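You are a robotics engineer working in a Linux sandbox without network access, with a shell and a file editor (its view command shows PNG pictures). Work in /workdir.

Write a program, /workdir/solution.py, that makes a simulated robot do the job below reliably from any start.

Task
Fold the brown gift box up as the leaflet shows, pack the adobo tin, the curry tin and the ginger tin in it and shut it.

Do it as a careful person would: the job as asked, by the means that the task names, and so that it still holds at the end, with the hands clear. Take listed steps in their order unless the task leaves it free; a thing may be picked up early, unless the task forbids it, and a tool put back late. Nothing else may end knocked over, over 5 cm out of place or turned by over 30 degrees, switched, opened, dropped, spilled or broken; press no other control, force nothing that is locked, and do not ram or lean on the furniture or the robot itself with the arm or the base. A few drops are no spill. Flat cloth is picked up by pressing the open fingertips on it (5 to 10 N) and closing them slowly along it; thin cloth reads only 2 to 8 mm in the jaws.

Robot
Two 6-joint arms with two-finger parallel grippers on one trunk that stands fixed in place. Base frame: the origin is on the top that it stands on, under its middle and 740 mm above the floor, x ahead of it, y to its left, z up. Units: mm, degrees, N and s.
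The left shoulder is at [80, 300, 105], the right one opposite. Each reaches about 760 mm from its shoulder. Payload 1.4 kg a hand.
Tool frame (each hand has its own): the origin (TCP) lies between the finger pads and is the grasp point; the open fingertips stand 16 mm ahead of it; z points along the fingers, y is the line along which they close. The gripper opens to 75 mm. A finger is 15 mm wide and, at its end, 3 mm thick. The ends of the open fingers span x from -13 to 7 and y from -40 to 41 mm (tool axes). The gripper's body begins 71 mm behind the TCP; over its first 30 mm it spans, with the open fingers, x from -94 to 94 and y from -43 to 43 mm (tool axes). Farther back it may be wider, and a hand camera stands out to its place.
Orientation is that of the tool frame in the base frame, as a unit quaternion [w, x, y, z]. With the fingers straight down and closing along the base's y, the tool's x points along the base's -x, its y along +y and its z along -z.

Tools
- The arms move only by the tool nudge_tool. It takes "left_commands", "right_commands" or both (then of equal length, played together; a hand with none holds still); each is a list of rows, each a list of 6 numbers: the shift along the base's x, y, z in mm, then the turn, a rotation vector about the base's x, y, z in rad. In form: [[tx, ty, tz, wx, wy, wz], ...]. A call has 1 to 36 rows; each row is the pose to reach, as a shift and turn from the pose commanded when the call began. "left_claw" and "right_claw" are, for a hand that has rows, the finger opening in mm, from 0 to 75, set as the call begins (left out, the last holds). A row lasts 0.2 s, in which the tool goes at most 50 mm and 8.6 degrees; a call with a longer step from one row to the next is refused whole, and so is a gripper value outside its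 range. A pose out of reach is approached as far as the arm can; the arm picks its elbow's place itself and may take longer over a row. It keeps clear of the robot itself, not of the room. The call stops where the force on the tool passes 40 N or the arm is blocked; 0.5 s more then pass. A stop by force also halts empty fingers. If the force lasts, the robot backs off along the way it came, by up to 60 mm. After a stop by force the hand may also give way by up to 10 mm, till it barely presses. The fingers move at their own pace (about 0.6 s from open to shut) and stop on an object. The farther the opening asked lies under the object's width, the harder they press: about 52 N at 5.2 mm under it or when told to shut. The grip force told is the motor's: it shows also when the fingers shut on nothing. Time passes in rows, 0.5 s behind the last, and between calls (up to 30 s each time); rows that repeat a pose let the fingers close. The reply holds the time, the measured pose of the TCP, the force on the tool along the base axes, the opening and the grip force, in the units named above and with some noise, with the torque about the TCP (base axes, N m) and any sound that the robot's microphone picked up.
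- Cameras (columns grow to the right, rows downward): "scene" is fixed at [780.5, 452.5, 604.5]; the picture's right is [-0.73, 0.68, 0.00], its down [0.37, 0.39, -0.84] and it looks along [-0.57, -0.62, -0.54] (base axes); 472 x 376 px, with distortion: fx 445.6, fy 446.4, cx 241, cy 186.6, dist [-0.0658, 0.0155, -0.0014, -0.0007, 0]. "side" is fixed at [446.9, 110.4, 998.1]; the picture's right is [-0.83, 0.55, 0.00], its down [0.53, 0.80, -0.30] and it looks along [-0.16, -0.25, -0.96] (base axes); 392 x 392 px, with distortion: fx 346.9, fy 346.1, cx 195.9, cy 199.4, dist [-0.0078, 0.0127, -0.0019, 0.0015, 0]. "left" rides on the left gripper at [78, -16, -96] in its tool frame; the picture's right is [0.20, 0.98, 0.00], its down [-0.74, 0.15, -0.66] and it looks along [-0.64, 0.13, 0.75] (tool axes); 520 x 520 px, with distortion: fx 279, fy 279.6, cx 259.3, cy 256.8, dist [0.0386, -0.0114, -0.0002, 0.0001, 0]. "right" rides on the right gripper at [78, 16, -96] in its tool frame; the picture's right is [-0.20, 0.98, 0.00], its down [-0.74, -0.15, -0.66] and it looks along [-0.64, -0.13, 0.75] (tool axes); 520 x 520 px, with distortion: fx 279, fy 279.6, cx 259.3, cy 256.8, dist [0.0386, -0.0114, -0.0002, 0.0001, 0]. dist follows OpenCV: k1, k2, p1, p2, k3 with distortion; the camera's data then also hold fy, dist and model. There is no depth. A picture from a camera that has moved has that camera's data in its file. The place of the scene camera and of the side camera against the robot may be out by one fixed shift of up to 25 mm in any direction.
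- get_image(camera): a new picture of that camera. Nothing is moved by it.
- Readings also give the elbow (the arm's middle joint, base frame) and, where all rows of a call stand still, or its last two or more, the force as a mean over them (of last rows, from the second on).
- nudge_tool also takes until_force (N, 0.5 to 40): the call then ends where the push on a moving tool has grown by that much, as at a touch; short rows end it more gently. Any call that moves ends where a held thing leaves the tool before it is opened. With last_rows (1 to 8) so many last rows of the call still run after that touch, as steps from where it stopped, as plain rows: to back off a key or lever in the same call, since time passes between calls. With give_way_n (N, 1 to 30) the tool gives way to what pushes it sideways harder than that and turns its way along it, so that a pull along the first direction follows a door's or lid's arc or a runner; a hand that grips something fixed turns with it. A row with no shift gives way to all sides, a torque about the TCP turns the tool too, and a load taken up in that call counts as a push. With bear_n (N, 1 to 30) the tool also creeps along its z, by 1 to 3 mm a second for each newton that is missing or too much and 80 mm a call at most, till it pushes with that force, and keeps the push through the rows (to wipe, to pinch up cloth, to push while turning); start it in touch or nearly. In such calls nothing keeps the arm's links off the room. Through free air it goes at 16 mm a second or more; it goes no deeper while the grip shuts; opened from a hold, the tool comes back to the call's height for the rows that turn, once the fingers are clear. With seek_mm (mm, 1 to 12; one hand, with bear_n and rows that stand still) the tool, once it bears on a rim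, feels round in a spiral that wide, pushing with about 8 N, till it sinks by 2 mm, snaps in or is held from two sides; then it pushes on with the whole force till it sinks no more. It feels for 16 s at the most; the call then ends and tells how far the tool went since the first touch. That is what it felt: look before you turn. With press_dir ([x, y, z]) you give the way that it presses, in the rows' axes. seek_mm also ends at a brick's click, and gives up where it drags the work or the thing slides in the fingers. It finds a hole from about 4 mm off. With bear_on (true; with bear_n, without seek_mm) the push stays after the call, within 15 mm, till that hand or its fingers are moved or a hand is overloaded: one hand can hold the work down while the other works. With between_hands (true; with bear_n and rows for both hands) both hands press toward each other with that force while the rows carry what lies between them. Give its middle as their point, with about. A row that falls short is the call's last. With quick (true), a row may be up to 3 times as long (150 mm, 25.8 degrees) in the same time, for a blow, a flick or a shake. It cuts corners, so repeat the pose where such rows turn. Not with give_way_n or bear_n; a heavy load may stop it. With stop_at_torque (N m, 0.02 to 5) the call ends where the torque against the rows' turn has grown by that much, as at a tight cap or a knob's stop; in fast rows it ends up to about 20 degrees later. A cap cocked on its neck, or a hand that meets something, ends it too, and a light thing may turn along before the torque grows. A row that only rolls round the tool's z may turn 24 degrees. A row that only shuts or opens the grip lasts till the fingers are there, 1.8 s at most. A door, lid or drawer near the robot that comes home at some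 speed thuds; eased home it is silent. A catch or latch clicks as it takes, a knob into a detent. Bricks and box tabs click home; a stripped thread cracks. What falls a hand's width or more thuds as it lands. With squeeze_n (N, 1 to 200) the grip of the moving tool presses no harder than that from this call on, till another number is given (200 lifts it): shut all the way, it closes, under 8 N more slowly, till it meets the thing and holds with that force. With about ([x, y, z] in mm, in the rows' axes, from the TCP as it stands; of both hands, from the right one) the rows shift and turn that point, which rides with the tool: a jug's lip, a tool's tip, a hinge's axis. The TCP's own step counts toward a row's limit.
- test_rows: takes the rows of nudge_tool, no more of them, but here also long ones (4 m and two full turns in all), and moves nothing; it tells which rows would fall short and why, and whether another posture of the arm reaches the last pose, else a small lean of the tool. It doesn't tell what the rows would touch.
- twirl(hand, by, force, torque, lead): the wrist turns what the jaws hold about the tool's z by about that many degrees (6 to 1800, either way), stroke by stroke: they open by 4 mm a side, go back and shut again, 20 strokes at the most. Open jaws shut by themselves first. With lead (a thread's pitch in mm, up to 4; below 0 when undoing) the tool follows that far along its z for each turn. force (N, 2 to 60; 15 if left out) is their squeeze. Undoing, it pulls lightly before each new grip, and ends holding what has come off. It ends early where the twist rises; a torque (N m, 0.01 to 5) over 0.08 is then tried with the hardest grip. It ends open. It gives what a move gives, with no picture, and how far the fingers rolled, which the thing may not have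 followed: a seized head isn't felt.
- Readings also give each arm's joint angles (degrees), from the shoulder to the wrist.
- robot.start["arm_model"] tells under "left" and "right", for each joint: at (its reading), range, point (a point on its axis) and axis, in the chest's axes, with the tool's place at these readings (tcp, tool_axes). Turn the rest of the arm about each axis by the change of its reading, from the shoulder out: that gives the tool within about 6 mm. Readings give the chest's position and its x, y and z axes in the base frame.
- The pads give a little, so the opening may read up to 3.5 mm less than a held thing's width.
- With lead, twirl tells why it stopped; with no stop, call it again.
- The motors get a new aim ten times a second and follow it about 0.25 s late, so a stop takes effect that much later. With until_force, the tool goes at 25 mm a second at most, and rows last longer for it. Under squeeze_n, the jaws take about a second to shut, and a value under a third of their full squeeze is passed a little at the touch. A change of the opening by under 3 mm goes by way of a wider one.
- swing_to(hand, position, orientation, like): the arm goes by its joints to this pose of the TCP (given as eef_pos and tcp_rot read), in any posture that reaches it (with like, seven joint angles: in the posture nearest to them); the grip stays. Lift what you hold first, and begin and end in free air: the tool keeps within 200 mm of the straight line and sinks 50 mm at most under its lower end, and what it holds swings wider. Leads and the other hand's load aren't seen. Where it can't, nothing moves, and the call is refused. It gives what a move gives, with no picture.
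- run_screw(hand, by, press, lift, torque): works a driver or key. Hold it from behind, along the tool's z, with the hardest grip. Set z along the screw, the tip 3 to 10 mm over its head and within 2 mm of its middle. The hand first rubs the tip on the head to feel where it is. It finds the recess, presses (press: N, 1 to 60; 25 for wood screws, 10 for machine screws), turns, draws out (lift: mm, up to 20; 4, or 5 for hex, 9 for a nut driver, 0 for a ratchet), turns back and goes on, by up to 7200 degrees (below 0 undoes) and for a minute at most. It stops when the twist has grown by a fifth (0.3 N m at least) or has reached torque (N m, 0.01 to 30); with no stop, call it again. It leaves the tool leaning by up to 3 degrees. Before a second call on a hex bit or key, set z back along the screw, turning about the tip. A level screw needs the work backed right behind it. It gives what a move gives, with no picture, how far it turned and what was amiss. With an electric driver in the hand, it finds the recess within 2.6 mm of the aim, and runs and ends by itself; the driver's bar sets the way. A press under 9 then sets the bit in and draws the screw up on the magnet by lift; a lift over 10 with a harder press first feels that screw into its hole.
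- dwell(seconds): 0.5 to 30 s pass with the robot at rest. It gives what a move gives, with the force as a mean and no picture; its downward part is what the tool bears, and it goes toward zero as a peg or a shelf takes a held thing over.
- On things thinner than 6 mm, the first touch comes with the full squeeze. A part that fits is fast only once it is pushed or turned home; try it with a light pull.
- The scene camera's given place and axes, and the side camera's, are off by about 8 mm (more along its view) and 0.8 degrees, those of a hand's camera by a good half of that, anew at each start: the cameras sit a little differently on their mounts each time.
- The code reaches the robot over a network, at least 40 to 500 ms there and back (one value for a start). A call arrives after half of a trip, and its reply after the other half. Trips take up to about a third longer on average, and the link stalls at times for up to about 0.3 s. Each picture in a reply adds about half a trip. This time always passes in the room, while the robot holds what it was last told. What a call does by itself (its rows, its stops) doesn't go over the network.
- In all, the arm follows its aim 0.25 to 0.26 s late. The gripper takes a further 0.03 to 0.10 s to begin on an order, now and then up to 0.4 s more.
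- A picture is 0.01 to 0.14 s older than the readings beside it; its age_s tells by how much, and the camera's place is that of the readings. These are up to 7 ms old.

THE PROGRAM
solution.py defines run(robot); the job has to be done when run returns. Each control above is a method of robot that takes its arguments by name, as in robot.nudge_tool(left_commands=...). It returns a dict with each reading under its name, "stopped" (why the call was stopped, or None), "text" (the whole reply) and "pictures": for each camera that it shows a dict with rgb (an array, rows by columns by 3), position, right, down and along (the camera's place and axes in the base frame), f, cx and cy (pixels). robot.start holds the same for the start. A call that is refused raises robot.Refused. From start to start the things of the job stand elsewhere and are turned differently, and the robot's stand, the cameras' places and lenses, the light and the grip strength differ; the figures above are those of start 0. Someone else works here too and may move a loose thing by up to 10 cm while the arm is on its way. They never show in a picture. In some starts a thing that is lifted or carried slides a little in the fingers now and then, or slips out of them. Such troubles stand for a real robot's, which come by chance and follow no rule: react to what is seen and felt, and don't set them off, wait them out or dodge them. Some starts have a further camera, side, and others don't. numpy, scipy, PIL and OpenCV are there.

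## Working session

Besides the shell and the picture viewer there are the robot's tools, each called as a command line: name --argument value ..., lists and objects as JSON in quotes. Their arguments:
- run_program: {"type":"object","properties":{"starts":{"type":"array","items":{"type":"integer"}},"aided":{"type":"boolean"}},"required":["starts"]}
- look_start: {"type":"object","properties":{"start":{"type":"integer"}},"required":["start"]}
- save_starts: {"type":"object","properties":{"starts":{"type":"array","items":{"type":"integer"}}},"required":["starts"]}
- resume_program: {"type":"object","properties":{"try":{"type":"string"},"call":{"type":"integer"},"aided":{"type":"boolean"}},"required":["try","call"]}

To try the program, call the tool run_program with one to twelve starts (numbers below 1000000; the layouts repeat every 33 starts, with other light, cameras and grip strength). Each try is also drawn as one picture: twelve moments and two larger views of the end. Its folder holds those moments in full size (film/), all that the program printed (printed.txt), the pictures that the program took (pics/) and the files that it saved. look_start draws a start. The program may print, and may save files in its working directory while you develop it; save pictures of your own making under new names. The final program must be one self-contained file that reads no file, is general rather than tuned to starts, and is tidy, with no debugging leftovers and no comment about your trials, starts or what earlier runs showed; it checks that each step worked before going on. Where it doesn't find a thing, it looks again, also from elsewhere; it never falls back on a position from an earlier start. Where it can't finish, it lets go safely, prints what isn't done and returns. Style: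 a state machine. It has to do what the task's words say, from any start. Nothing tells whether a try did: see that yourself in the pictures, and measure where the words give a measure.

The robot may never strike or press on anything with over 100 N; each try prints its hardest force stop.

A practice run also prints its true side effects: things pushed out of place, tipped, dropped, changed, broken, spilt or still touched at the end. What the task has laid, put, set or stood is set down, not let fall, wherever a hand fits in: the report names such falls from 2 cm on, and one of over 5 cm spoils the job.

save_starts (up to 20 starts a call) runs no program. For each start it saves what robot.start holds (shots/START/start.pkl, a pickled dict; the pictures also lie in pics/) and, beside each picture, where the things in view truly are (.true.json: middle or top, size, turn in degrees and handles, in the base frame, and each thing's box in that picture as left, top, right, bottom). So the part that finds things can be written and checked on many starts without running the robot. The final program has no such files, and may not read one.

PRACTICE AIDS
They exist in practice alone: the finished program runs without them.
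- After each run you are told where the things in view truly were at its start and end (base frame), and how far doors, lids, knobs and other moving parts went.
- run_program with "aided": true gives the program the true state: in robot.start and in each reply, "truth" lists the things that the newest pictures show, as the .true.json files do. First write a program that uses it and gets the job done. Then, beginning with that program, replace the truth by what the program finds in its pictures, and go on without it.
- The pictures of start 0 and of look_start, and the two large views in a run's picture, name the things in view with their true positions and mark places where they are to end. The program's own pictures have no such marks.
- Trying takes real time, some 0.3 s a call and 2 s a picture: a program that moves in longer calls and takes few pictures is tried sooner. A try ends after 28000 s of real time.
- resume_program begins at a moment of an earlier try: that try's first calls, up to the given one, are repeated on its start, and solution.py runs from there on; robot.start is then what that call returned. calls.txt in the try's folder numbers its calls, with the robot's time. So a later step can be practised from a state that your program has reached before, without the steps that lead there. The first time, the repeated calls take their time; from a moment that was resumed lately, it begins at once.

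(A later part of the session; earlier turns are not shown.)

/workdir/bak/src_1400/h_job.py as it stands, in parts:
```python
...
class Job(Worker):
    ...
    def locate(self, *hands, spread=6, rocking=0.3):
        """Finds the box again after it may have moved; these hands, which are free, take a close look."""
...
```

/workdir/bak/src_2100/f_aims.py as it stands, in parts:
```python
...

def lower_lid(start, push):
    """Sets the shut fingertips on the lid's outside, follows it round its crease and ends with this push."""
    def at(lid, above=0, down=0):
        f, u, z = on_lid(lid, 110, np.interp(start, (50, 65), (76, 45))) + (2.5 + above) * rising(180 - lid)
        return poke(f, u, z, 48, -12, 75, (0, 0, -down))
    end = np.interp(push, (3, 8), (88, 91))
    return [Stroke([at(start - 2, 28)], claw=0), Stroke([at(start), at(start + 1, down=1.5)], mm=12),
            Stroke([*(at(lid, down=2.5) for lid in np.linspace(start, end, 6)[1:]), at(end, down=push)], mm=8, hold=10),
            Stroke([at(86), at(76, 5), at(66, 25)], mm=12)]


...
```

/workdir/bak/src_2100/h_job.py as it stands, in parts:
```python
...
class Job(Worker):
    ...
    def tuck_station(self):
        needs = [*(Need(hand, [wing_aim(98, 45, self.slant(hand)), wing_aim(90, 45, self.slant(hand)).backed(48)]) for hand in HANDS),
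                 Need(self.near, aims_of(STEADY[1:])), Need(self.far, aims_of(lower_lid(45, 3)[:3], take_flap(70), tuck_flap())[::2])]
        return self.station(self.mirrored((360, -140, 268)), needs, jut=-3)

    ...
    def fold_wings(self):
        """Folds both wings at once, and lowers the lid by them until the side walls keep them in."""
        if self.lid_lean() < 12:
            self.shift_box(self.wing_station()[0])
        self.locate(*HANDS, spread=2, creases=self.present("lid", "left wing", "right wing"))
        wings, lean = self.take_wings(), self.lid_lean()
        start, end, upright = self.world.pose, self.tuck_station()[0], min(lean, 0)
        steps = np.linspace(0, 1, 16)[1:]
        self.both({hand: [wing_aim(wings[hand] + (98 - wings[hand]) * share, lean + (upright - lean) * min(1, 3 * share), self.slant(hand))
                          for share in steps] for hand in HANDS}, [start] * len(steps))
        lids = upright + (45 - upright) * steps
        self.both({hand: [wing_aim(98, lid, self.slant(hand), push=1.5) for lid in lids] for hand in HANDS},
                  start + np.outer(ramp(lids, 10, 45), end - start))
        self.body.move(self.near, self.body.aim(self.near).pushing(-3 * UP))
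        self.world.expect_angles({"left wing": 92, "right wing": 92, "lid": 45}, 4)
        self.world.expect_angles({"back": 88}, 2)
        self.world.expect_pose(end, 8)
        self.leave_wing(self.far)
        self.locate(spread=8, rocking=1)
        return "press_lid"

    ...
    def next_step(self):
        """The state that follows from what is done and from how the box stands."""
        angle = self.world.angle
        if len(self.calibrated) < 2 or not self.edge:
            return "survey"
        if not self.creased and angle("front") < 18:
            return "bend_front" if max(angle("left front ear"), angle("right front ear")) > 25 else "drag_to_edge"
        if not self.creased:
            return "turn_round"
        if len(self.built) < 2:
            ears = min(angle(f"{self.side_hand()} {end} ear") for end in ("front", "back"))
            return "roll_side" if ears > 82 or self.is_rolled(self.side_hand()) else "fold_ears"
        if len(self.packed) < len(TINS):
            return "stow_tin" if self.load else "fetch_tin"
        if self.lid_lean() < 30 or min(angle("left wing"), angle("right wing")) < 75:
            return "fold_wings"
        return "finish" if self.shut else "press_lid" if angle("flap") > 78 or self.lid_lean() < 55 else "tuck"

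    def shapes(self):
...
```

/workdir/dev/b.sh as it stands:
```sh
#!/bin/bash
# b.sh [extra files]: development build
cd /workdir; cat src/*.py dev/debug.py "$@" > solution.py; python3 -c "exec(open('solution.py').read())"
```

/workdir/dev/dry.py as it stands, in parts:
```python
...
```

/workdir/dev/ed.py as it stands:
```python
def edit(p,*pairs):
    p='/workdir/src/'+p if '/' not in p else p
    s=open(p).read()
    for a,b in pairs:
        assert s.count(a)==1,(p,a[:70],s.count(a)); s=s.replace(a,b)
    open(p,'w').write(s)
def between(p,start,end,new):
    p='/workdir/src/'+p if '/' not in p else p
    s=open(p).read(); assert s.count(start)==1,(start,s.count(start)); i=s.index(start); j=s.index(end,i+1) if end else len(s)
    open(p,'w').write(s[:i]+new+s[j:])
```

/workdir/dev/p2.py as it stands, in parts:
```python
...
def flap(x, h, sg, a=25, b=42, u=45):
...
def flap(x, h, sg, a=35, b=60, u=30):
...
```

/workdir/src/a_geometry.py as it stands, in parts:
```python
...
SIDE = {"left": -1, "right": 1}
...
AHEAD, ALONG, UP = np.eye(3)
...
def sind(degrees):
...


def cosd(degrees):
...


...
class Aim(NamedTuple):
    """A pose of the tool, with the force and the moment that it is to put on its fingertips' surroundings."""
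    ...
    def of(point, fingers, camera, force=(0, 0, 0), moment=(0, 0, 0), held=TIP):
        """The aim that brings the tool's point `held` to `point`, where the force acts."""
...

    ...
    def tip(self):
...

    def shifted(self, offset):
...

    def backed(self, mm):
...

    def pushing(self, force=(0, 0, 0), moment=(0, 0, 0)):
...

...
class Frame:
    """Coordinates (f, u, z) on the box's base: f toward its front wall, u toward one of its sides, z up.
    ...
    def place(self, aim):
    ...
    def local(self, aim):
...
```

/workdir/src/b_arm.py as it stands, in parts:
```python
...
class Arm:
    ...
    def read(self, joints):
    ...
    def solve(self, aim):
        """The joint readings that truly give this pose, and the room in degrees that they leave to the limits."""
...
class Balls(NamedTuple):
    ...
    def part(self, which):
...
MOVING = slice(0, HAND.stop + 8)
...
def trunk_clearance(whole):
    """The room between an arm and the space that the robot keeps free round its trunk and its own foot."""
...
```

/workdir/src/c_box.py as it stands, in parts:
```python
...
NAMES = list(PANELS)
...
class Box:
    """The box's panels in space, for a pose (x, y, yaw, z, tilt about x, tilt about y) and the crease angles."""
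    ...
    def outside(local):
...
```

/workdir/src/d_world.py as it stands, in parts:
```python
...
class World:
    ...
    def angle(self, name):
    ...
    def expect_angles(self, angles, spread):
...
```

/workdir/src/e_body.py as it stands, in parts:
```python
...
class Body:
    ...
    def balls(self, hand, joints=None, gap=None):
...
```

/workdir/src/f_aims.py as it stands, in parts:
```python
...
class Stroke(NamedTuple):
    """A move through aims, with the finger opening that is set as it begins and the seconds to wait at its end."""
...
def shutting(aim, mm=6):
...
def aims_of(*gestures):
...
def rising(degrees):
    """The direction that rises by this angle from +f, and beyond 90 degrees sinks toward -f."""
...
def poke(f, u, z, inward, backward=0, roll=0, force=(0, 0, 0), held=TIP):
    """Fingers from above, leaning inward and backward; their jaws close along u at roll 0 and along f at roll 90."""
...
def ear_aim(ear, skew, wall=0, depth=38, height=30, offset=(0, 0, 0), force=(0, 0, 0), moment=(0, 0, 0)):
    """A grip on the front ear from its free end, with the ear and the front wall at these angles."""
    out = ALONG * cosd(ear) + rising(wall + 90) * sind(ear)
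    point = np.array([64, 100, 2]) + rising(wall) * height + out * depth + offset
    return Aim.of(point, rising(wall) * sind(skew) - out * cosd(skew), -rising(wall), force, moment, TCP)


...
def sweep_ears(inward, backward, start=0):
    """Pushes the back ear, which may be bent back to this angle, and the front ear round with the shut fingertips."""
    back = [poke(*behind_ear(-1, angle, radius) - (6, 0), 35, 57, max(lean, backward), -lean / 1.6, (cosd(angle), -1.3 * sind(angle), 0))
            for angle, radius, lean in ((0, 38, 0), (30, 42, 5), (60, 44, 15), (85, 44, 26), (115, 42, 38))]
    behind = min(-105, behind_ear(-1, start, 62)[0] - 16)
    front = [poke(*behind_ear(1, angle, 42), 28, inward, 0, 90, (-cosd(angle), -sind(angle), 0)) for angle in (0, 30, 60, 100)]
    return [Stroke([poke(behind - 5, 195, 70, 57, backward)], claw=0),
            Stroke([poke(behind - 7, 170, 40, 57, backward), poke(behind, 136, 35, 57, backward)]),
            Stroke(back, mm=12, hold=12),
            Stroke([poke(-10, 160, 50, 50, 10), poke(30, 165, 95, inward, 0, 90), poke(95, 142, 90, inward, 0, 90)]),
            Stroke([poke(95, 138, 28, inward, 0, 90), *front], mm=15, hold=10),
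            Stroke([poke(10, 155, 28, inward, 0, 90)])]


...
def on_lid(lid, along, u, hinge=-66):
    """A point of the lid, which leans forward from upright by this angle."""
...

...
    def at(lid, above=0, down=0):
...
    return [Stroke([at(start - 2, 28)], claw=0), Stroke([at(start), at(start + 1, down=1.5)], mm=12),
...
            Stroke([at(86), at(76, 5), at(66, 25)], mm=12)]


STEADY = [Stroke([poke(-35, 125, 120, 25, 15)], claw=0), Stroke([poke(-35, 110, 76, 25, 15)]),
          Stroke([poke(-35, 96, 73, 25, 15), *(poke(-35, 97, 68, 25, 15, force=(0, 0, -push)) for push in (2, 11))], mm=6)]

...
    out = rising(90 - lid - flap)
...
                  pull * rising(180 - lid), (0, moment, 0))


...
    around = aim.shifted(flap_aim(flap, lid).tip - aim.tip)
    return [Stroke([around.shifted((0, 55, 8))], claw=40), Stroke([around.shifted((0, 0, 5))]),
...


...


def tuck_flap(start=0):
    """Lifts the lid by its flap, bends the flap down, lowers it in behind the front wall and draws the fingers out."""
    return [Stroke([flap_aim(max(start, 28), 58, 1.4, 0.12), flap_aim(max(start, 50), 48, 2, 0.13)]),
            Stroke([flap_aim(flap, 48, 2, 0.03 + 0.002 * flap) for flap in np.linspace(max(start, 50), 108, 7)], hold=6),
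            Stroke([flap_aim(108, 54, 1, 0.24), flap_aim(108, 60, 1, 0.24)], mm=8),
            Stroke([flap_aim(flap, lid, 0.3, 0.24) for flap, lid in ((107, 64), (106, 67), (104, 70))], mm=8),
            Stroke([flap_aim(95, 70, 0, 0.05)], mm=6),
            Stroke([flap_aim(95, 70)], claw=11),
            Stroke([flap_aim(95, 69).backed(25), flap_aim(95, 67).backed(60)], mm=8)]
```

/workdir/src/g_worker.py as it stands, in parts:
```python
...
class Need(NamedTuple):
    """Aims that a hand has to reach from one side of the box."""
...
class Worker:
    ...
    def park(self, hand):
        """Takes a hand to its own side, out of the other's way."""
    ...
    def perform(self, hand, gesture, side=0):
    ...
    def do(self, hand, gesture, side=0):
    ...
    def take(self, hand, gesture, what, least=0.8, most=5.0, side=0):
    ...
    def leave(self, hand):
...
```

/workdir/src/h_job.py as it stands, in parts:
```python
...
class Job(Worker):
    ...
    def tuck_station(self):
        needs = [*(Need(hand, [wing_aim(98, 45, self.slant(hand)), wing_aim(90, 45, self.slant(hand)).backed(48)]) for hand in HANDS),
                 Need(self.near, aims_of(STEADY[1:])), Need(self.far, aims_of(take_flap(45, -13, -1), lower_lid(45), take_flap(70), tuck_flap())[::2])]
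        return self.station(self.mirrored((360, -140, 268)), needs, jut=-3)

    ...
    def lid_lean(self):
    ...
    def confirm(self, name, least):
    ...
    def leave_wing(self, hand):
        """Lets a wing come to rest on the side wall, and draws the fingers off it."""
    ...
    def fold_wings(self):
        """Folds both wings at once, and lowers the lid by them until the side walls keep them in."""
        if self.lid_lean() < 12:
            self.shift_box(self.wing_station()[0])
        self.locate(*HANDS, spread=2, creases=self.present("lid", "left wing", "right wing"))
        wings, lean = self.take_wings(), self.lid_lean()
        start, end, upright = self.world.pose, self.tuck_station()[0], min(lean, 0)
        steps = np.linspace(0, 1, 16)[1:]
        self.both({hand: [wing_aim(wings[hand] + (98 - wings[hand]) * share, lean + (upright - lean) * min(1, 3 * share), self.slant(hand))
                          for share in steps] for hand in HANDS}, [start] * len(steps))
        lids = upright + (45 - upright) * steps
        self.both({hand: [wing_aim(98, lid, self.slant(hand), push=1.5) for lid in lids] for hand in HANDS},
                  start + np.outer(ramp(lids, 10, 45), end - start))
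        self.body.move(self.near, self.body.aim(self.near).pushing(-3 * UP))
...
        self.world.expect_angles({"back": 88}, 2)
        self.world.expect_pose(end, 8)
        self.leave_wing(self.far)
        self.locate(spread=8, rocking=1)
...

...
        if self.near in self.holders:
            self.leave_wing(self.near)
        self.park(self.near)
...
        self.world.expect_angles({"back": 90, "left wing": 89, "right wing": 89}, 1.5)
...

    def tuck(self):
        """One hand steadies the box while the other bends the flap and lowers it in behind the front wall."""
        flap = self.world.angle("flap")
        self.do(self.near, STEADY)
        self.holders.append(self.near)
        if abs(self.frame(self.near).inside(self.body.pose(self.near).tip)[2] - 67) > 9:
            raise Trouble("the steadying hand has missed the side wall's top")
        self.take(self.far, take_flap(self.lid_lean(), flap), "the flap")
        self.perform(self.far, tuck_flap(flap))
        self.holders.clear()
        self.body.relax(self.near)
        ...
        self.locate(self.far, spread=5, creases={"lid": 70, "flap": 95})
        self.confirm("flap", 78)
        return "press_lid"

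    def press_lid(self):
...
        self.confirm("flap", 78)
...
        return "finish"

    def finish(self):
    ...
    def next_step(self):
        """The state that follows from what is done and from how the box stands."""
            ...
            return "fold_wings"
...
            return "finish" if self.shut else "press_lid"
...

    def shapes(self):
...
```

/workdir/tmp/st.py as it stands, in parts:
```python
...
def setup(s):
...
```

```bash
cd /workdir
cat > tmp/e1.py <<'EOF'
exec(open('dev/ed.py').read())
between('f_aims.py','def lower_lid(start, push):','STEADY = [','''def shut_lid(start):
    """Sets the shut fingertips on the lid's outside, follows it round its crease and presses it home."""
    def at(lid, above=0, down=0):
        return poke(*on_lid(lid, 110, 45) + (2.5 + above) * rising(180 - lid), 48, -12, 75, (0, 0, -down))
    return [Stroke([at(start - 2, 28)], claw=0), Stroke([at(start), at(start + 1, down=1.5)], mm=12),
            Stroke([*(at(lid, down=2.5) for lid in np.linspace(start, 91, 6)[1:]), at(91, down=8)], mm=8, hold=10),
            Stroke([at(86), at(76, 5), at(66, 25)], mm=12)]


''')
between('f_aims.py','def flap_aim(','def tuck_flap(','''def flap_aim(flap, lid, pull=0.0, moment=0.0, camera=1):
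    """A grip on the tuck flap from its side, with the camera toward its free end (1) or toward the lid (-1)."""
    out = rising(90 - lid - flap)
    return Aim.of(on_lid(lid, 125.3, 76) + 38 * out, camera * out * sind(13) - ALONG * cosd(13), camera * out,
                  pull * rising(180 - lid), (0, moment, 0))


def take_flap(lid, flap=0, camera=1):
    bent = max(flap, 19) if camera > 0 else flap
    aim = flap_aim(bent, lid, camera=camera)
    around = aim.shifted(flap_aim(flap, lid).tip - aim.tip)
    return [Stroke([around.shifted((0, 55, 8))], claw=40), Stroke([around.shifted((0, 0, 5))]),
            shutting(aim.shifted(flap_aim(bent, lid - 3 * (camera > 0)).tip - aim.tip))]


def lower_lid(start):
    """Holds the lid right down by its straight flap, lets it rise again and draws the fingers off."""
    def at(lid, down=0):
        return flap_aim(-4, lid, camera=-1).pushing(-down * UP)
    return [Stroke([*(at(lid, 2.5) for lid in np.linspace(start, 86, 6)[1:]), at(87, 3.2)], mm=10, wait=8),
            Stroke([at(80, 1), at(72), at(66)], mm=10),
            Stroke([at(66)], claw=30), Stroke([at(66).backed(55)])]


''')
edit('h_job.py',
('''Need(self.far, aims_of(lower_lid(45, 3)[:3], take_flap(70), tuck_flap())[::2])]''',
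 '''Need(self.far, aims_of(take_flap(45, -13, -1), lower_lid(45), take_flap(70), tuck_flap())[::2])]'''),
('''        self.world.expect_angles({"left wing": 92, "right wing": 92, "lid": 45}, 4)
''','''        self.world.expect_angles({"left wing": 92, "right wing": 92, "lid": 45, "flap": self.world.angle("flap") - 13}, 4)
'''),
('''        self.locate(spread=8, rocking=1)
        return "press_lid"
''','''        self.locate(spread=8, rocking=1)
        return "crease_lid"
'''),
('''        self.confirm("flap", 78)
        return "press_lid"
''','''        self.confirm("flap", 78)
        return "press_lid"

    def press_lid(self):
        """Presses the lid shut and looks whether it stays so."""
        self.do(self.far, shut_lid(min(self.lid_lean(), 84)))
        self.locate(self.far, self.near, spread=8, creases={"lid": 91, "flap": 87})
        self.confirm("lid", 84)
        self.confirm("flap", 78)
        self.shut = True
        return "finish"
'''),
('''        return "finish" if self.shut else "press_lid" if angle("flap") > 78 or self.lid_lean() < 55 else "tuck"
''','''        if angle("flap") > 78 and self.lid_lean() > 55:
            return "finish" if self.shut else "press_lid"
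        return "crease_lid" if self.lid_lean() < 55 else "tuck"
'''))
between('h_job.py','''    def press_lid(self):
        """Presses the lid down and looks''','    def tuck(self):','''    def crease_lid(self):
        """One hand takes the lid over by its flap and holds it right down for a while, so that it stays low afterwards."""
        lean = self.lid_lean()
        self.take(self.far, take_flap(lean, self.world.angle("flap"), -1), "the flap")
        if self.near in self.holders:
            self.leave_wing(self.near)
        self.park(self.near)
        self.perform(self.far, lower_lid(lean))
        self.leave(self.far)
        self.world.expect_angles({"back": 90, "left wing": 89, "right wing": 89}, 1.5)
        self.locate(self.far, self.near, spread=12, creases={"lid": 66, "flap": 0})
        self.confirm("lid", 55)
        return "tuck"

''')
EOF
python3 tmp/e1.py && dev/b.sh && (V=1 timeout 500 python3 tmp/dry.py 1 2 24 & V=1 timeout 500 python3 tmp/dry.py 5 29 31; wait)
```

```text
5 press_lid the place [381. 261. 147.] is out of reach ['do', 'approach', 'make_room', '_r'] regr25[339 130  95] bend25[329 189  74] lid_25[355 205 252] side25[305 255 272] side25[372 162 291] pack25[363 119 287] wing14[363 119 287] tuck18[404 317 270] {}
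29 ok regr25[317 159  99] bend25[311 251  81] lid_25[ 336  180 -106] side25[305 255 -88] side25[343  82 -85] pack25[318  63 -79] wing14[318  63 -79] tuck-11[363 170 -79] {'crease_lid': 3, 'tuck': 3}
31 press_lid the place [340. 290. 147.] is out of reach ['do', 'approach', 'make_room', '_r'] regr25[329 142  99] bend25[307 220  72] lid_25[341 202 253] side25[305 255 272] side25[343 123 281] pack25[331  57 281] wing14[331  57 281] tuck13[357 348 276] {'crease_lid': 6}
1 press_lid the place [ 330. -292.  147.] is out of reach ['do', 'approach', 'make_room', '_r'] regr19[ 288 -196   80] bend25[ 323 -224  102] lid_24[ 341 -216  287] side25[ 305 -255  268] side25[ 340 -120  263] pack25[ 307 -136  246] wing14[ 307 -136  246] tuck14[ 349 -351  266] {'crease_lid': 6}
2 ok regr25[ 296 -176   79] bend25[ 336 -243   95] lid_25[ 345 -205  -74] side25[ 305 -255  -92] side25[ 341 -133 -100] pack25[ 310 -132 -112] wing14[ 310 -132 -112] tuck-11[ 368 -179 -103] {'fetch_tin': 4, 'tuck': 3}
24 press_lid the place [ 368. -283.  147.] is out of reach ['do', 'approach', 'make_room', '_r'] regr25[358   2  90] bend25[ 292 -102  120] lid_25[ 355 -205  288] side25[ 305 -255  268] side25[ 367 -144  250] pack25[ 333 -130  257] wing14[ 333 -130  257] tuck23[ 386 -341  266] {}
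```

```bash
cd /workdir && cat > tmp/q1.py <<'EOF'
__name__='x'; exec(open('tmp/st.py').read())
j=setup(2); arm=j.body.arms['left']; F=Frame((345,-140,266),SIDE['left'])
for name,aims in (('take',aims_of(take_flap(45,-13,-1))),('lower',aims_of(lower_lid(45))),('take2',aims_of(take_flap(70))),('tuck',aims_of(tuck_flap())[::3])):
    for a in aims:
        q,r=arm.solve(F.place(a)); b=j.body.balls('left',q,2)
        print(name,a.tip.round(),q.round(),round(float(r),1),'trunk',round(float(trunk_clearance(b))),'floor',round(float((b.part(MOVING).centres[:,2]-b.part(MOVING).radii).min())))
print(arm.limits)
EOF
python3 tmp/q1.py
```

```text
take [ 43. 131. 196.] [ 32. -17. 136. -11.  36. -47.] 34.3 trunk 160 floor 124
take [ 43.  76. 193.] [ 42. -10. 132. -18.  46. -43.] 42.7 trunk 163 floor 121
take [ 43.  76. 188.] [ 42.  -9. 133. -19.  46. -43.] 41.9 trunk 163 floor 116
lower [ 63.  76. 167.] [ 47. -12. 146. -34.  54. -55.] 28.9 trunk 136 floor 101
lower [ 76.  76. 147.] [ 51. -10. 153. -46.  58. -62.] 21.5 trunk 100 floor 87
lower [ 86.  76. 126.] [ 54.  -4. 160. -60.  62. -68.] 15.3 trunk 65 floor 71
lower [ 93.  76. 104.] [ 56.   7. 164. -78.  64. -75.] 9.8 trunk 31 floor 55
lower [97. 76. 81.] [ 57.  23. 166. -98.  66. -82.] -9.8 trunk 4 floor 23
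lower [97. 76. 78.] [  57.   26.  166. -100.   66.  -83.] -12.2 trunk 1 floor 19
lower [94. 76. 98.] [ 56.  11. 165. -83.  65. -77.] 4.6 trunk 23 floor 48
lower [ 88.  76. 120.] [ 54.  -1. 161. -65.  63. -70.] 13.8 trunk 54 floor 66
lower [ 82.  76. 136.] [ 53.  -7. 157. -54.  60. -65.] 17.8 trunk 80 floor 78
lower [ 82.  76. 136.] [ 53.  -7. 157. -54.  60. -65.] 17.8 trunk 80 floor 78
lower [ 93. 130. 142.] [ 44. -23. 165. -45.  52. -67.] 10.2 trunk 72 floor 84
take2 [ 87. 131. 131.] [ 25.  25. 139. -78.   8.  95.] 6.5 trunk 116 floor 63
take2 [ 87.  76. 128.] [ 34.  28. 133. -74.  17.  93.] 14.1 trunk 147 floor 60
take2 [ 87.  76. 119.] [ 34.  30. 133. -76.  17.  93.] 12.0 trunk 146 floor 51
tuck [ 78.  76. 136.] [ 33.  29. 131. -75.  16.  99.] 12.7 trunk 147 floor 65
tuck [ 63.  76. 139.] [ 32.  21. 125. -44.  16.  61.] 14.0 trunk 163 floor 94
tuck [ 53.  76. 123.] [ 33.  15. 124. -24.  22.  21.] 19.7 trunk 165 floor 77
tuck [ 47.  76. 105.] [ 35.  11. 129. -25.  29.  -3.] 27.2 trunk 166 floor 40
tuck [54. 76. 78.] [ 37.  11. 136. -34.  34. -12.] 31.6 trunk 159 floor 9
tuck [62. 76. 73.] [ 37.  13. 136. -35.  31.  -5.] 29.5 trunk 159 floor 7
[[-148.  173.]
 [ -88.  118.]
 [   2.  175.]
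 [ -88.   88.]
 [   2.  178.]
 [-118.  118.]]
```

```bash
cd /workdir && python3 - <<'EOF'
exec(open('dev/ed.py').read())
edit('f_aims.py',('''    out = rising(90 - lid - flap)
    return Aim.of(on_lid(lid, 125.3, 76) + 38 * out, camera * out * sind(13) - ALONG * cosd(13), camera * out,
                  pull * rising(180 - lid), (0, moment, 0))
''','''    out, skew = rising(90 - lid - flap), 13 if camera > 0 else 28
    return Aim.of(on_lid(lid, 125.3, 76) + 38 * out, out * sind(skew) - ALONG * cosd(skew), camera * out,
                  pull * rising(180 - lid), (0, moment, 0))
'''))
EOF
python3 tmp/q1.py | head -15; cat > tmp/q2.py <<'EOF'
__name__='x'; exec(open('tmp/st.py').read())
j=setup(2); arm=j.body.arms['left']; P=(345,-140,266); F=Frame(P,SIDE['left'])
def box(lid,flap):
    a=np.zeros(len(NAMES))
    for n,v in {'front':86,'back':90,'lid':lid,'flap':flap}.items(): a[NAMES.index(n)]=v
    for s in SIDE:
        for n in ('front ear','back ear','outer','top','inner','wing'): a[NAMES.index(s+' '+n)]=90
    return Box(np.r_[P,0,0,0],a)
for lid in (45,66,80,87):
    a=flap_aim(-4,lid,camera=-1); q,r=arm.solve(F.place(a)); b=j.body.balls('left',q,2).part(MOVING); B=box(lid,-4)
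    loc=B.local(b.centres); away=np.hypot(np.maximum(B.outside(loc),0),loc[...,2])-1.5-b.radii
    away[NAMES.index('flap')]=99
    i,k=np.unravel_index(away.argmin(),away.shape); print(lid,NAMES[i],k,away.min().round(1))
EOF
python3 tmp/q2.py
```

```text
take [ 43. 131. 196.] [  24.   39.  128. -158.   25.   44.] -69.7 trunk 124 floor 41
take [ 43.  76. 193.] [  33.   39.  128. -139.   27.   25.] -51.1 trunk 152 floor 45
take [ 43.  76. 188.] [  33.   40.  128. -140.   27.   25.] -52.1 trunk 151 floor 40
lower [ 63.  76. 167.] [  34.   42.  128. -148.   20.   14.] -60.1 trunk 144 floor 26
lower [ 76.  76. 147.] [  35.   45.  130. -152.   17.    6.] -63.9 trunk 138 floor 12
lower [ 86.  76. 126.] [  35.   48.  131. -154.   13.   -3.] -65.9 trunk 135 floor -2
lower [ 93.  76. 104.] [  36.   50.  133. -153.   10.  -16.] -64.7 trunk 129 floor -15
lower [97. 76. 81.] [  36.   51.  136. -142.    6.  -38.] -54.4 trunk 117 floor -20
lower [97. 76. 78.] [  36.   50.  137. -140.    6.  -41.] -51.8 trunk 114 floor -19
lower [94. 76. 98.] [  36.   51.  133. -151.    9.  -20.] -63.3 trunk 127 floor -18
lower [ 88.  76. 120.] [  35.   48.  131. -154.   12.   -6.] -66.0 trunk 132 floor -6
lower [ 82.  76. 136.] [  35.   46.  130. -153.   15.    1.] -65.3 trunk 137 floor 4
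lower [ 82.  76. 136.] [  35.   46.  130. -153.   15.    1.] -65.3 trunk 137 floor 4
lower [ 59. 125. 124.] [  25.   54.  116. -186.   14.   42.] -98.3 trunk 111 floor -11
take2 [ 87. 131. 131.] [ 25.  25. 139. -78.   8.  95.] 6.5 trunk 116 floor 63
45 lid 11 11.9
66 lid 11 11.4
80 front 13 9.0
87 front 11 4.6
```

```bash
cd /workdir && cat > tmp/q3.py <<'EOF'
__name__='x'; exec(open('tmp/st.py').read())
j=setup(2); arm=j.body.arms['left']
def fa(flap,lid,skew,r=38):
    out = rising(90 - lid - flap)
    return Aim.of(on_lid(lid, 125.3, 76) + r * out, out * sind(skew) - ALONG * cosd(skew), -out)
for P in ((345,-140,266),(365,-140,268),(365,-170,262),(365,-170,272),(365,-200,268)):
  F=Frame(P,SIDE['left']); print(P,'tuck',[round(float(arm.solve(F.place(a))[1])) for a in aims_of(take_flap(70))[:2]+aims_of(tuck_flap())[::4]])
  for skew in (-20,-13,-6,0,6):
    for r in (38,24):
      A=[fa(-13,45,skew,r).shifted((0,55,8)),fa(-13,45,skew,r),*(fa(-4,l,skew,r) for l in (60,75,87))]
      o=[]
      for a in A:
        q,room=arm.solve(F.place(a)); b=j.body.balls('left',q,2); o.append(f"{room:.0f}/{trunk_clearance(b):.0f}")
      print('   ',skew,r,*o,q.round())
EOF
python3 tmp/q3.py
```

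```text
(345, -140, 266) tuck [6, 14, 13, 16, 25, 32, 26]
    -20 38 43/159 46/163 25/115 13/44 -10/-4 [ 63.  24. 166. -98.  79. -83.]
    -20 24 42/160 45/164 25/114 14/47 -9/4 [ 60.  25. 164. -97.  76. -83.]
    -13 38 34/160 42/163 23/106 12/42 -12/1 [  57.   26.  166. -100.   66.  -83.]
    -13 24 34/161 41/164 23/106 14/46 -11/10 [ 55.  27. 164. -99.  64. -83.]
    -6 38 27/162 37/164 22/99 10/44 -13/10 [  52.   27.  164. -101.   54.  -83.]
    -6 24 26/163 36/165 23/100 9/49 -12/20 [  49.   28.  162. -100.   51.  -83.]
    0 38 21/157 31/158 22/95 4/48 -14/21 [  48.   29.  162. -102.   44.  -82.]
    0 24 21/153 30/155 21/97 3/55 -13/32 [  45.   30.  160. -101.   41.  -82.]
    6 38 14/140 19/145 10/92 -3/55 -15/35 [  44.   31.  159. -103.   34.  -81.]
    6 24 10/138 16/143 8/96 -4/63 -13/46 [  42.   32.  156. -101.   32.  -81.]
(365, -140, 268) tuck [8, 15, 14, 16, 26, 32, 27]
    -20 38 44/160 48/164 27/122 15/52 -8/7 [ 62.  24. 163. -96.  79. -83.]
    -20 24 43/161 47/164 27/121 16/55 -7/14 [ 59.  25. 162. -95.  77. -83.]
    -13 38 36/161 44/164 25/113 15/50 -10/11 [ 56.  26. 163. -98.  67. -83.]
    -13 24 35/162 43/165 26/113 15/55 -9/20 [ 53.  27. 161. -97.  64. -83.]
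    -6 38 28/162 38/165 24/106 10/52 -11/21 [ 51.  28. 162. -99.  54. -83.]
    -6 24 27/164 37/166 25/108 9/58 -10/31 [ 48.  29. 159. -98.  52. -83.]
    0 38 23/163 32/166 23/102 5/57 -12/32 [  46.   29.  160. -100.   44.  -82.]
    0 24 22/159 31/163 21/105 4/64 -10/43 [ 44.  31. 157. -98.  42. -82.]
    6 38 16/147 20/154 11/101 -2/64 -12/45 [  43.   32.  157. -100.   35.  -81.]
    6 24 12/145 17/152 9/105 -2/73 -11/56 [ 41.  33. 154. -99.  33. -81.]
(365, -170, 262) tuck [4, 12, 11, 13, 22, 28, 23]
    -20 38 39/164 46/166 32/140 20/71 -4/29 [ 58.  26. 158. -92.  69. -84.]
    -20 24 38/165 46/167 33/140 22/76 -3/39 [ 55.  27. 156. -91.  67. -84.]
    -13 38 31/165 39/166 31/134 18/72 -5/37 [ 53.  27. 157. -93.  57. -83.]
    -13 24 30/165 38/167 32/135 18/79 -4/48 [ 50.  28. 155. -92.  55. -84.]
    -6 38 23/166 32/167 31/130 13/78 -6/49 [ 48.  29. 155. -94.  46. -83.]
    -6 24 23/166 31/166 32/133 13/85 -4/61 [ 46.  30. 152. -92.  44. -83.]
    0 38 18/167 27/166 24/128 8/85 -6/62 [ 45.  31. 152. -94.  37. -82.]
    0 24 18/167 26/166 22/132 8/93 -5/74 [ 43.  32. 149. -93.  35. -82.]
    6 38 12/167 19/165 11/129 1/94 -7/77 [ 42.  33. 149. -95.  28. -81.]
    6 24 9/166 16/164 10/135 1/104 -5/89 [ 40.  35. 146. -93.  26. -80.]
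(365, -170, 272) tuck [13, 17, 16, 25, 35, 42, 36]
    -20 38 45/161 51/156 32/116 22/67 -2/29 [ 69.  26. 156. -90.  91. -83.]
    -20 24 44/162 50/160 32/123 22/70 -2/34 [ 66.  27. 155. -90.  88. -83.]
    -13 38 40/162 46/165 29/119 17/62 -5/28 [ 64.  27. 157. -93.  79. -83.]
    -13 24 39/163 45/166 30/118 16/65 -4/34 [ 62.  28. 155. -92.  76. -83.]
    -6 38 35/163 42/166 28/110 12/60 -7/32 [ 59.  29. 156. -95.  67. -83.]
    -6 24 35/164 41/166 28/111 11/65 -6/40 [ 57.  30. 154. -94.  65. -83.]
    0 38 32/155 39/165 24/105 7/62 -8/39 [ 55.  30. 155. -96.  57. -82.]
    0 24 32/150 36/162 22/107 6/68 -7/48 [ 53.  31. 153. -95.  55. -82.]
    6 38 23/140 24/153 14/103 2/67 -9/49 [ 51.  32. 153. -97.  47. -82.]
    6 24 19/137 21/151 12/106 1/75 -8/59 [ 49.  33. 151. -96.  45. -81.]
(365, -200, 268) tuck [16, 21, 20, 23, 32, 40, 34]
    -20 38 51/164 57/155 37/118 24/85 1/49 [ 67.  28. 151. -87.  85. -83.]
    -20 24 50/165 56/159 37/126 23/88 2/55 [ 65.  29. 149. -86.  83. -83.]
    -13 38 45/164 52/164 35/133 19/81 -1/50 [ 63.  29. 151. -89.  74. -83.]
    -13 24 44/165 51/166 36/137 18/86 -0/58 [ 60.  30. 149. -88.  71. -83.]
    -6 38 38/165 45/166 33/130 14/82 -2/55 [ 58.  30. 150. -90.  62. -83.]
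    -6 24 37/166 45/166 32/132 13/88 -2/64 [ 56.  31. 148. -90.  60. -83.]
    0 38 33/166 39/165 25/126 10/85 -3/64 [ 55.  32. 149. -91.  53. -82.]
    0 24 32/167 37/165 23/129 9/92 -2/74 [ 52.  33. 146. -90.  50. -82.]
    6 38 23/161 25/164 15/126 5/92 -4/75 [ 51.  34. 146. -92.  43. -81.]
    6 24 19/159 22/163 14/130 4/100 -3/86 [ 49.  35. 144. -91.  41. -81.]
```

```bash
cd /workdir && python3 tmp/tr.py 95 24 407 465 | grep -v pic; python3 tmp/tb.py 95 24 407 465 l tf; echo; python3 tmp/tr.py 95 2 396 421 | grep -v pic; python3 tmp/tb.py 95 2 396 421 l tf
```

```text
408 r tip[-34 124 120] off[ 1 -1  0] rot[0 0 0] gap0.2<0  
412 r tip[-35 124 121] off[ 0 -1  1] rot[0 0 0] gap0.2<0  
413 r tip[-35 108  75] off[ 0 -2 -1] rot[-1  0  0] gap0.2  
414 r tip[-34  99  68] off[1 2 0] rot[0 0 0] gap0.2  
415 l tip[ 88 133 134] off[ 3  2 -3] rot[0 0 0] gap40.1<40  
417 l tip[ 88 133 134] off[ 3  2 -3] rot[0 0 0] gap40.1<40  
418 l tip[ 84  75 132] off[-1 -1 -2] rot[0 0 0] gap40.1  
419 l tip[ 85  76 124] off[0 0 0] rot[ 0 -1  0] gap2.0<0  
420 l tip[ 66  77 141] off[ 1  1 -4] rot[ 1 -1  0] gap2.0  
421 l tip[ 48  80 105] off[  5   4 -12] rot[ 2 -2  1] gap2.0  
422 l tip[57 80 91] off[ 7  4 -2] rot[ 1 -6  0] gap2.4  
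423 l tip[64 76 86] off[ 8  0 14] rot[-2 -7  0] gap3.3  
424 l tip[65 75 86] off[ 3 -1 13] rot[-3 -3  0] gap2.8  
425 l tip[69 76 80] off[7 0 7] rot[-2 -2  1] gap10.8<11  
426 l tip[ 58 135  95] off[1 0 2] rot[-1  0  0] gap10.8  
427 r tip[-34  96  70] off[ 0 -1  3] rot[0 0 0] gap0.2  
428 r tip[-34 131 139] off[ 0 -1  1] rot[0 0 0] gap0.2  
431 l tip[ 50 202 141] off[ 0 -1  3] rot[-1  0  0] gap74.7<75  
437 r tip[ 32  91 179] off[2 1 2] rot[0 0 0] gap74.6<75  
439 l tip[ -8 181 158] off[1 0 0] rot[0 0 0] gap74.7<75  
441 r tip[-35 126 119] off[ 0  1 -1] rot[0 0 0] gap0.1<0  
445 r tip[-36 125 121] off[-1  0  1] rot[0 0 0] gap0.1<0  
446 r tip[-36 110  74] off[-1  0 -2] rot[0 0 0] gap0.1  
447 r tip[-34 100  68] off[1 3 0] rot[0 0 0] gap0.1  
448 l tip[ 82 132  99] off[ 1  1 -3] rot[0 0 0] gap39.8<40  
450 l tip[ 83 132 100] off[ 1  1 -2] rot[0 0 0] gap39.8<40  
451 l tip[83 80 97] off[ 1  4 -1] rot[0 0 0] gap39.7  
452 l tip[ 80  78 100] off[ 0  2 -1] rot[0 0 0] gap1.8<0  
453 l tip[ 64  78 140] off[ 0  2 -1] rot[0 0 0] gap2.2  
454 l tip[ 45  79 110] off[ 3  3 -6] rot[ 1 -1  1] gap2.2  
455 l tip[52 80 86] off[ 2  4 -6] rot[ 1 -1  0] gap2.2  
456 l tip[57 80 70] off[ 1  4 -2] rot[ 0 -1  0] gap2.2  
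457 l tip[59 79 71] off[-3  3 -3] rot[0 2 0] gap1.8  
458 l tip[62 78 73] off[0 2 0] rot[0 0 1] gap10.7<11  
459 l tip[ 57 134  94] off[0 0 1] rot[-1  0  0] gap10.8  
460 r tip[-34 100  71] off[ 0 -1  3] rot[0 0 0] gap0.1  
461 r tip[-34 135 138] off[ 0 -1  0] rot[0 0 0] gap0.1  
464 l tip[ 28 206 173] off[0 0 0] rot[-1  0  0] gap75.2<75  
407: 303,-111,297 tf=-0 l=66 | 408r: 303,-111,297 l=66 tf=-0 | 418l: 303,-111,297 tf=-0 l=66 | 419l: 303,-109,296 t1 tf=21 l=64 | 420l: 304,-107,295 t1 tf=43 l=52 | 421l: 306,-104,294 t2 tf=94 l=58 | 422l: 303,-106,295 t1 tf=96 l=62 | 423l: 301,-111,298 tf=99 l=62 | 424l: 301,-111,298 tf=96 l=62 | 425l: 302,-110,298 tf=82 l=67 | 426l: 306,-104,294 l=67 tf=56 | 427r: 306,-104,294 l=66 tf=56 | 428r: 306,-104,294 tf=56 l=66 | 431l: 306,-104,294 l=66 tf=56 | 437r: 306,-104,294 tf=56 l=66 | 441r: 306,-104,294 l=66 tf=56 | 450l: 305,-104,294 l=66 tf=56 | 451l: 305,-104,294 tf=56 l=66 | 452l: 305,-104,294 tf=58 l=65 | 453l: 306,-104,294 tf=55 l=49 | 454l: 307,-102,293 t1 tf=101 l=52 | 455l: 307,-102,293 t1 tf=102 l=64 | 456l: 307,-103,293 tf=102 l=70 | 457l: 307,-104,294 tf=97 l=71 | 458l: 307,-104,294 tf=95 l=72 | 459l: 307,-104,294 l=72 tf=95 | 461r: 307,-104,294 tf=95 l=72 | 464l: 307,-104,294 l=72 tf=95

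397 r tip[-36 127 118] off[-1  2 -2] rot[0 1 0] gap0.0<0  
401 r tip[-38 126 120] off[-3  1  0] rot[0 1 0] gap0.0<0  
402 r tip[-35 112  74] off[ 0  2 -2] rot[0 1 0] gap0.0  
403 r tip[-33 102  67] off[ 2  5 -1] rot[1 1 0] gap0.0  
404 l tip[ 79 135 140] off[  0   4 -10] rot[ 2 -1  0] gap39.8<40  
406 l tip[ 78 134 142] off[-1  3 -9] rot[2 0 0] gap39.8<40  
407 l tip[ 78  78 146] off[-1  2 -1] rot[1 1 0] gap39.8  
408 l tip[ 77  77 134] off[-2  1 -4] rot[ 1 -1  0] gap2.0<0  
409 l tip[ 65  79 139] off[ 1  3 -6] rot[2 0 0] gap2.0  
410 l tip[ 42  79 112] off[-1  3 -4] rot[ 0  1 -1] gap2.0  
411 l tip[49 80 89] off[-2  4 -3] rot[ 0  1 -1] gap2.0  
412 l tip[52 80 70] off[-3  4 -2] rot[ 0  2 -1] gap2.0  
413 l tip[59 80 71] off[-3  4 -2] rot[ 0  1 -1] gap2.0  
414 l tip[62 79 72] off[ 0  3 -2] rot[0 1 0] gap10.9<11  
415 l tip[ 56 137  87] off[-1  3 -6] rot[ 0  1 -1] gap11.0  
416 r tip[-34 100  69] off[-1 -1  2] rot[0 0 0] gap0.0  
417 r tip[-35 136 137] off[-2  1  0] rot[0 1 0] gap0.0  
420 l tip[  1 217 149] off[ 1  2 -5] rot[1 1 0] gap74.6<75  
396: 316,-136,263 tf=-1 l=64 | 403r: 316,-136,263 l=64 tf=-1 | 404l: 316,-136,263 l=64 | 405: 316,-136,263 l=64 tf=-1 | 407l: 316,-136,263 tf=-1 l=64 | 408l: 317,-135,263 t1 tf=20 l=63 | 409l: 317,-135,262 t1 tf=44 l=55 | 410l: 317,-135,263 tf=107 l=52 | 411l: 316,-135,263 tf=108 l=63 | 412l: 316,-135,263 tf=106 l=72 | 413l: 316,-135,263 tf=97 l=72 | 414l: 317,-135,263 tf=96 l=72 | 415l: 317,-135,263 l=72 tf=96 | 417r: 317,-135,263 tf=96 l=71 | 420l: 317,-135,263 l=71 tf=96
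```

```bash
cd /workdir && python3 - <<'EOF'
exec(open('dev/ed.py').read())
edit('f_aims.py',('''    out, skew = rising(90 - lid - flap), 13 if camera > 0 else 28
    return Aim.of(on_lid(lid, 125.3, 76) + 38 * out, out * sind(skew) - ALONG * cosd(skew), camera * out,
''','''    out, skew = rising(90 - lid - flap), 13 if camera > 0 else -18
    return Aim.of(on_lid(lid, 125.3, 76) + 36 * out + 2 * camera * out, out * sind(skew) - ALONG * cosd(skew), camera * out,
'''.replace("36 * out + 2 * camera * out","38 * out")))
between('f_aims.py','def lower_lid(','def tuck_flap(','''def lower_lid(start):
    """Holds the lid right down by its flap, lets it rise again and draws the fingers off the straightened flap."""
    def at(lid, flap, down=0):
        return flap_aim(flap, lid, camera=-1).pushing(-down * UP)
    return [Stroke([*(at(lid, -13, 2.5) for lid in np.linspace(start, 78, 5)[1:]), at(87, -20, 3.2)], mm=10, wait=8),
            Stroke([at(80, -14, 1), at(72, 0), at(66, 10), at(66, 2)], mm=10),
            Stroke([at(66, 2)], claw=30), Stroke([at(66, 2).backed(55)])]


''')
EOF
python3 tmp/q1.py | head -15; dev/b.sh && (V=1 timeout 500 python3 tmp/dry.py 1 2 24 & V=1 timeout 500 python3 tmp/dry.py 5 29 31; wait)
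```

```text
take [ 43. 131. 196.] [ 34. -18. 133.  -2.  42. -50.] 40.3 trunk 159 floor 134
take [ 43.  76. 193.] [ 44. -11. 129.  -9.  51. -45.] 46.1 trunk 163 floor 131
take [ 43.  76. 188.] [ 44. -11. 130. -11.  51. -45.] 45.1 trunk 163 floor 126
lower [ 59.  76. 171.] [ 48. -13. 139. -20.  57. -50.] 36.0 trunk 155 floor 110
lower [ 73.  76. 152.] [ 52. -14. 148. -31.  62. -56.] 27.5 trunk 129 floor 94
lower [ 83.  76. 131.] [ 55. -11. 155. -45.  67. -62.] 19.8 trunk 90 floor 76
lower [ 91.  76. 109.] [ 58.  -3. 161. -62.  71. -68.] 13.6 trunk 53 floor 58
lower [94. 76. 88.] [ 59.   6. 164. -73.  72. -70.] 11.2 trunk 31 floor 39
lower [ 92.  76. 104.] [ 59.  -0. 162. -65.  71. -69.] 12.8 trunk 46 floor 54
lower [ 89.  76. 117.] [ 59.  -1. 162. -66.  72. -74.] 12.7 trunk 47 floor 71
lower [ 85.  76. 127.] [ 59.  -1. 162. -67.  72. -77.] 13.1 trunk 49 floor 78
lower [ 84.  76. 132.] [ 57.  -7. 159. -55.  70. -71.] 16.0 trunk 69 floor 83
lower [ 84.  76. 132.] [ 57.  -7. 159. -55.  70. -71.] 16.0 trunk 69 floor 83
lower [ 99. 128. 139.] [ 51. -25. 167. -46.  64. -72.] 7.5 trunk 59 floor 89
take2 [ 87. 131. 131.] [ 25.  25. 139. -78.   8.  95.] 6.5 trunk 116 floor 63
5 ok regr25[339 130  95] bend25[329 189  74] lid_25[355 205 252] side25[305 255 272] side25[372 162 291] pack25[363 119 287] wing14[363 119 287] tuck14[341 122 273] {}
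29 ok regr25[317 159  99] bend25[311 251  81] lid_25[ 336  180 -106] side25[305 255 -88] side25[343  82 -85] pack25[318  63 -79] wing14[318  63 -79] tuck15[337 123 -87] {}
31 ok regr25[329 142  99] bend25[307 220  72] lid_25[341 202 253] side25[305 255 272] side25[343 123 281] pack25[331  57 281] wing14[331  57 281] tuck14[324 129 274] {}
1 ok regr19[ 288 -196   80] bend25[ 323 -224  102] lid_24[ 341 -216  287] side25[ 305 -255  268] side25[ 340 -120  263] pack25[ 307 -136  246] wing14[ 307 -136  246] tuck11[ 334 -134  265] {}
2 ok regr25[ 296 -176   79] bend25[ 336 -243   95] lid_25[ 345 -205  -74] side25[ 305 -255  -92] side25[ 341 -133 -100] pack25[ 310 -132 -112] wing14[ 310 -132 -112] tuck12[359 -98 -88] {'fetch_tin': 4}
24 ok regr25[358   2  90] bend25[ 292 -102  120] lid_25[ 355 -205  288] side25[ 305 -255  268] side25[ 367 -144  250] pack25[ 333 -130  257] wing14[ 333 -130  257] tuck13[367 -95 272] {}
```

```bash
cd /workdir && grep -n -A30 "fetch_tin" runs/095_start0/notes.txt | cut -c1-260 | head -60; echo; grep -n -A30 "fetch_tin" runs/095_start12/notes.txt | cut -c1-260 | head -50
```

```text
36:== 271 fetch_tin
37-   station [ 339. -119.  260.] room 25
38-289 L 341,-120,261 e-9,-3,-0
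39-== 303 stow_tin
40-   adobo tin at [  2. -55.  12.] true [338.0, -167.0, 12.0]
41:== 314 fetch_tin
42-== 329 stow_tin
43-   curry tin at [ 2. -3. 12.] true [345.0, -116.0, 12.0]
44:== 340 fetch_tin
45-   !! 344  the arm would meet the robot's body; short by 1.0 mm and 6.0 degrees)
46:TROUBLE an arm fell short of its aim @ fetch_tin reach_tin travel follow follow play send
47-== 344 recover
48-TROUBLE the place [162. 293. 184.] is out of reach @ recover let_go release move line reach
49-356 L 341,-120,260 e-9,-3,-1
50:== 356 fetch_tin
51-   !! 360  the arm would meet the robot's body; short by 9.0 mm and 3.0 degrees)
52-   !! 363 the arm would meet the robot's body; short by 12.0 mm and 3.0 degrees)
53-   !! 364 the arm would meet the robot's body; short by 22.0 mm and 2.0 degrees)
54:TROUBLE an arm fell short of its aim @ fetch_tin reach_tin move play send
55-== 364 recover
56-376 L 341,-120,261 e-9,-3,-0
57:== 376 fetch_tin
58-   !! 380  the arm would meet the robot's body; short by 8.0 mm and 2.0 degrees)
59-   !! 383 the arm would meet the robot's body; short by 14.0 mm and 1.0 degrees)
60-   !! 384 the arm would meet the robot's body; short by 25.0 mm and 1.0 degrees)
61:TROUBLE an arm fell short of its aim @ fetch_tin reach_tin move play send
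62-== 384 recover
63-396 L 341,-120,261 e-9,-3,-0
64:== 396 fetch_tin
65-   !! 400 the arm would meet the robot's body; short by 13.0 mm and 2.0 degrees)
66-   !! 403 the arm would meet the robot's body; short by 12.0 mm and 2.0 degrees)
67-   !! 408  the arm would meet the robot's body; short by 9.0 mm and 0.0 degrees)
68-   !! 411 the arm would meet the robot's body; short by 19.0 mm and 0.0 degrees)
69:TROUBLE an arm fell short of its aim @ fetch_tin reach_tin move play send
70-== 411 recover
71-423 L 341,-120,260 e-9,-3,-1
72:== 423 fetch_tin
73-   !! 427 the arm would meet the robot's body; short by 11.0 mm and 2.0 degrees)
74-   !! 430 the arm would meet the robot's body; short by 11.0 mm and 2.0 degrees)
75-   !! 435  the arm would meet the robot's body; short by 7.0 mm and 0.0 degrees)
76-   !! 438 the arm would meet the robot's body; short by 17.0 mm and 1.0 degrees)
77:TROUBLE an arm fell short of its aim @ fetch_tin reach_tin move play send

34:== 258 fetch_tin
35-   station [372. 105. -76.] room 25
36-276 L 370,106,285 e2,-3,-0
37:TROUBLE the adobo tin does not stay in its place @ fetch_tin
38-== 310 recover
39-318 L 368,106,285 e0,-3,-0
40:== 318 fetch_tin
41-   station [365. 107. -74.] room 25
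42:TROUBLE the adobo tin does not stay in its place @ fetch_tin
43-== 354 recover
44-362 L 370,106,285 e2,-3,-0
45:== 362 fetch_tin
46-   station [346.  57. -81.] room 25
47-380 L 345,62,280 e3,-2,-0
48:TROUBLE the adobo tin is not in sight @ fetch_tin seek_tin
49-== 401 recover
50-409 L 344,61,279 e2,-3,-1
51:== 409 fetch_tin
52-   station [363. 108. -73.] room 25
53-427 L 362,107,287 e-1,-2,-1
54:TROUBLE the adobo tin is not in sight @ fetch_tin seek_tin
55-== 447 recover
56-   unseen b l
57-457 L 362,106,287 e-1,-3,-1
58:== 457 fetch_tin
59-   station [366. 107. -74.] room 25
60:TROUBLE the adobo tin does not stay in its place @ fetch_tin
```

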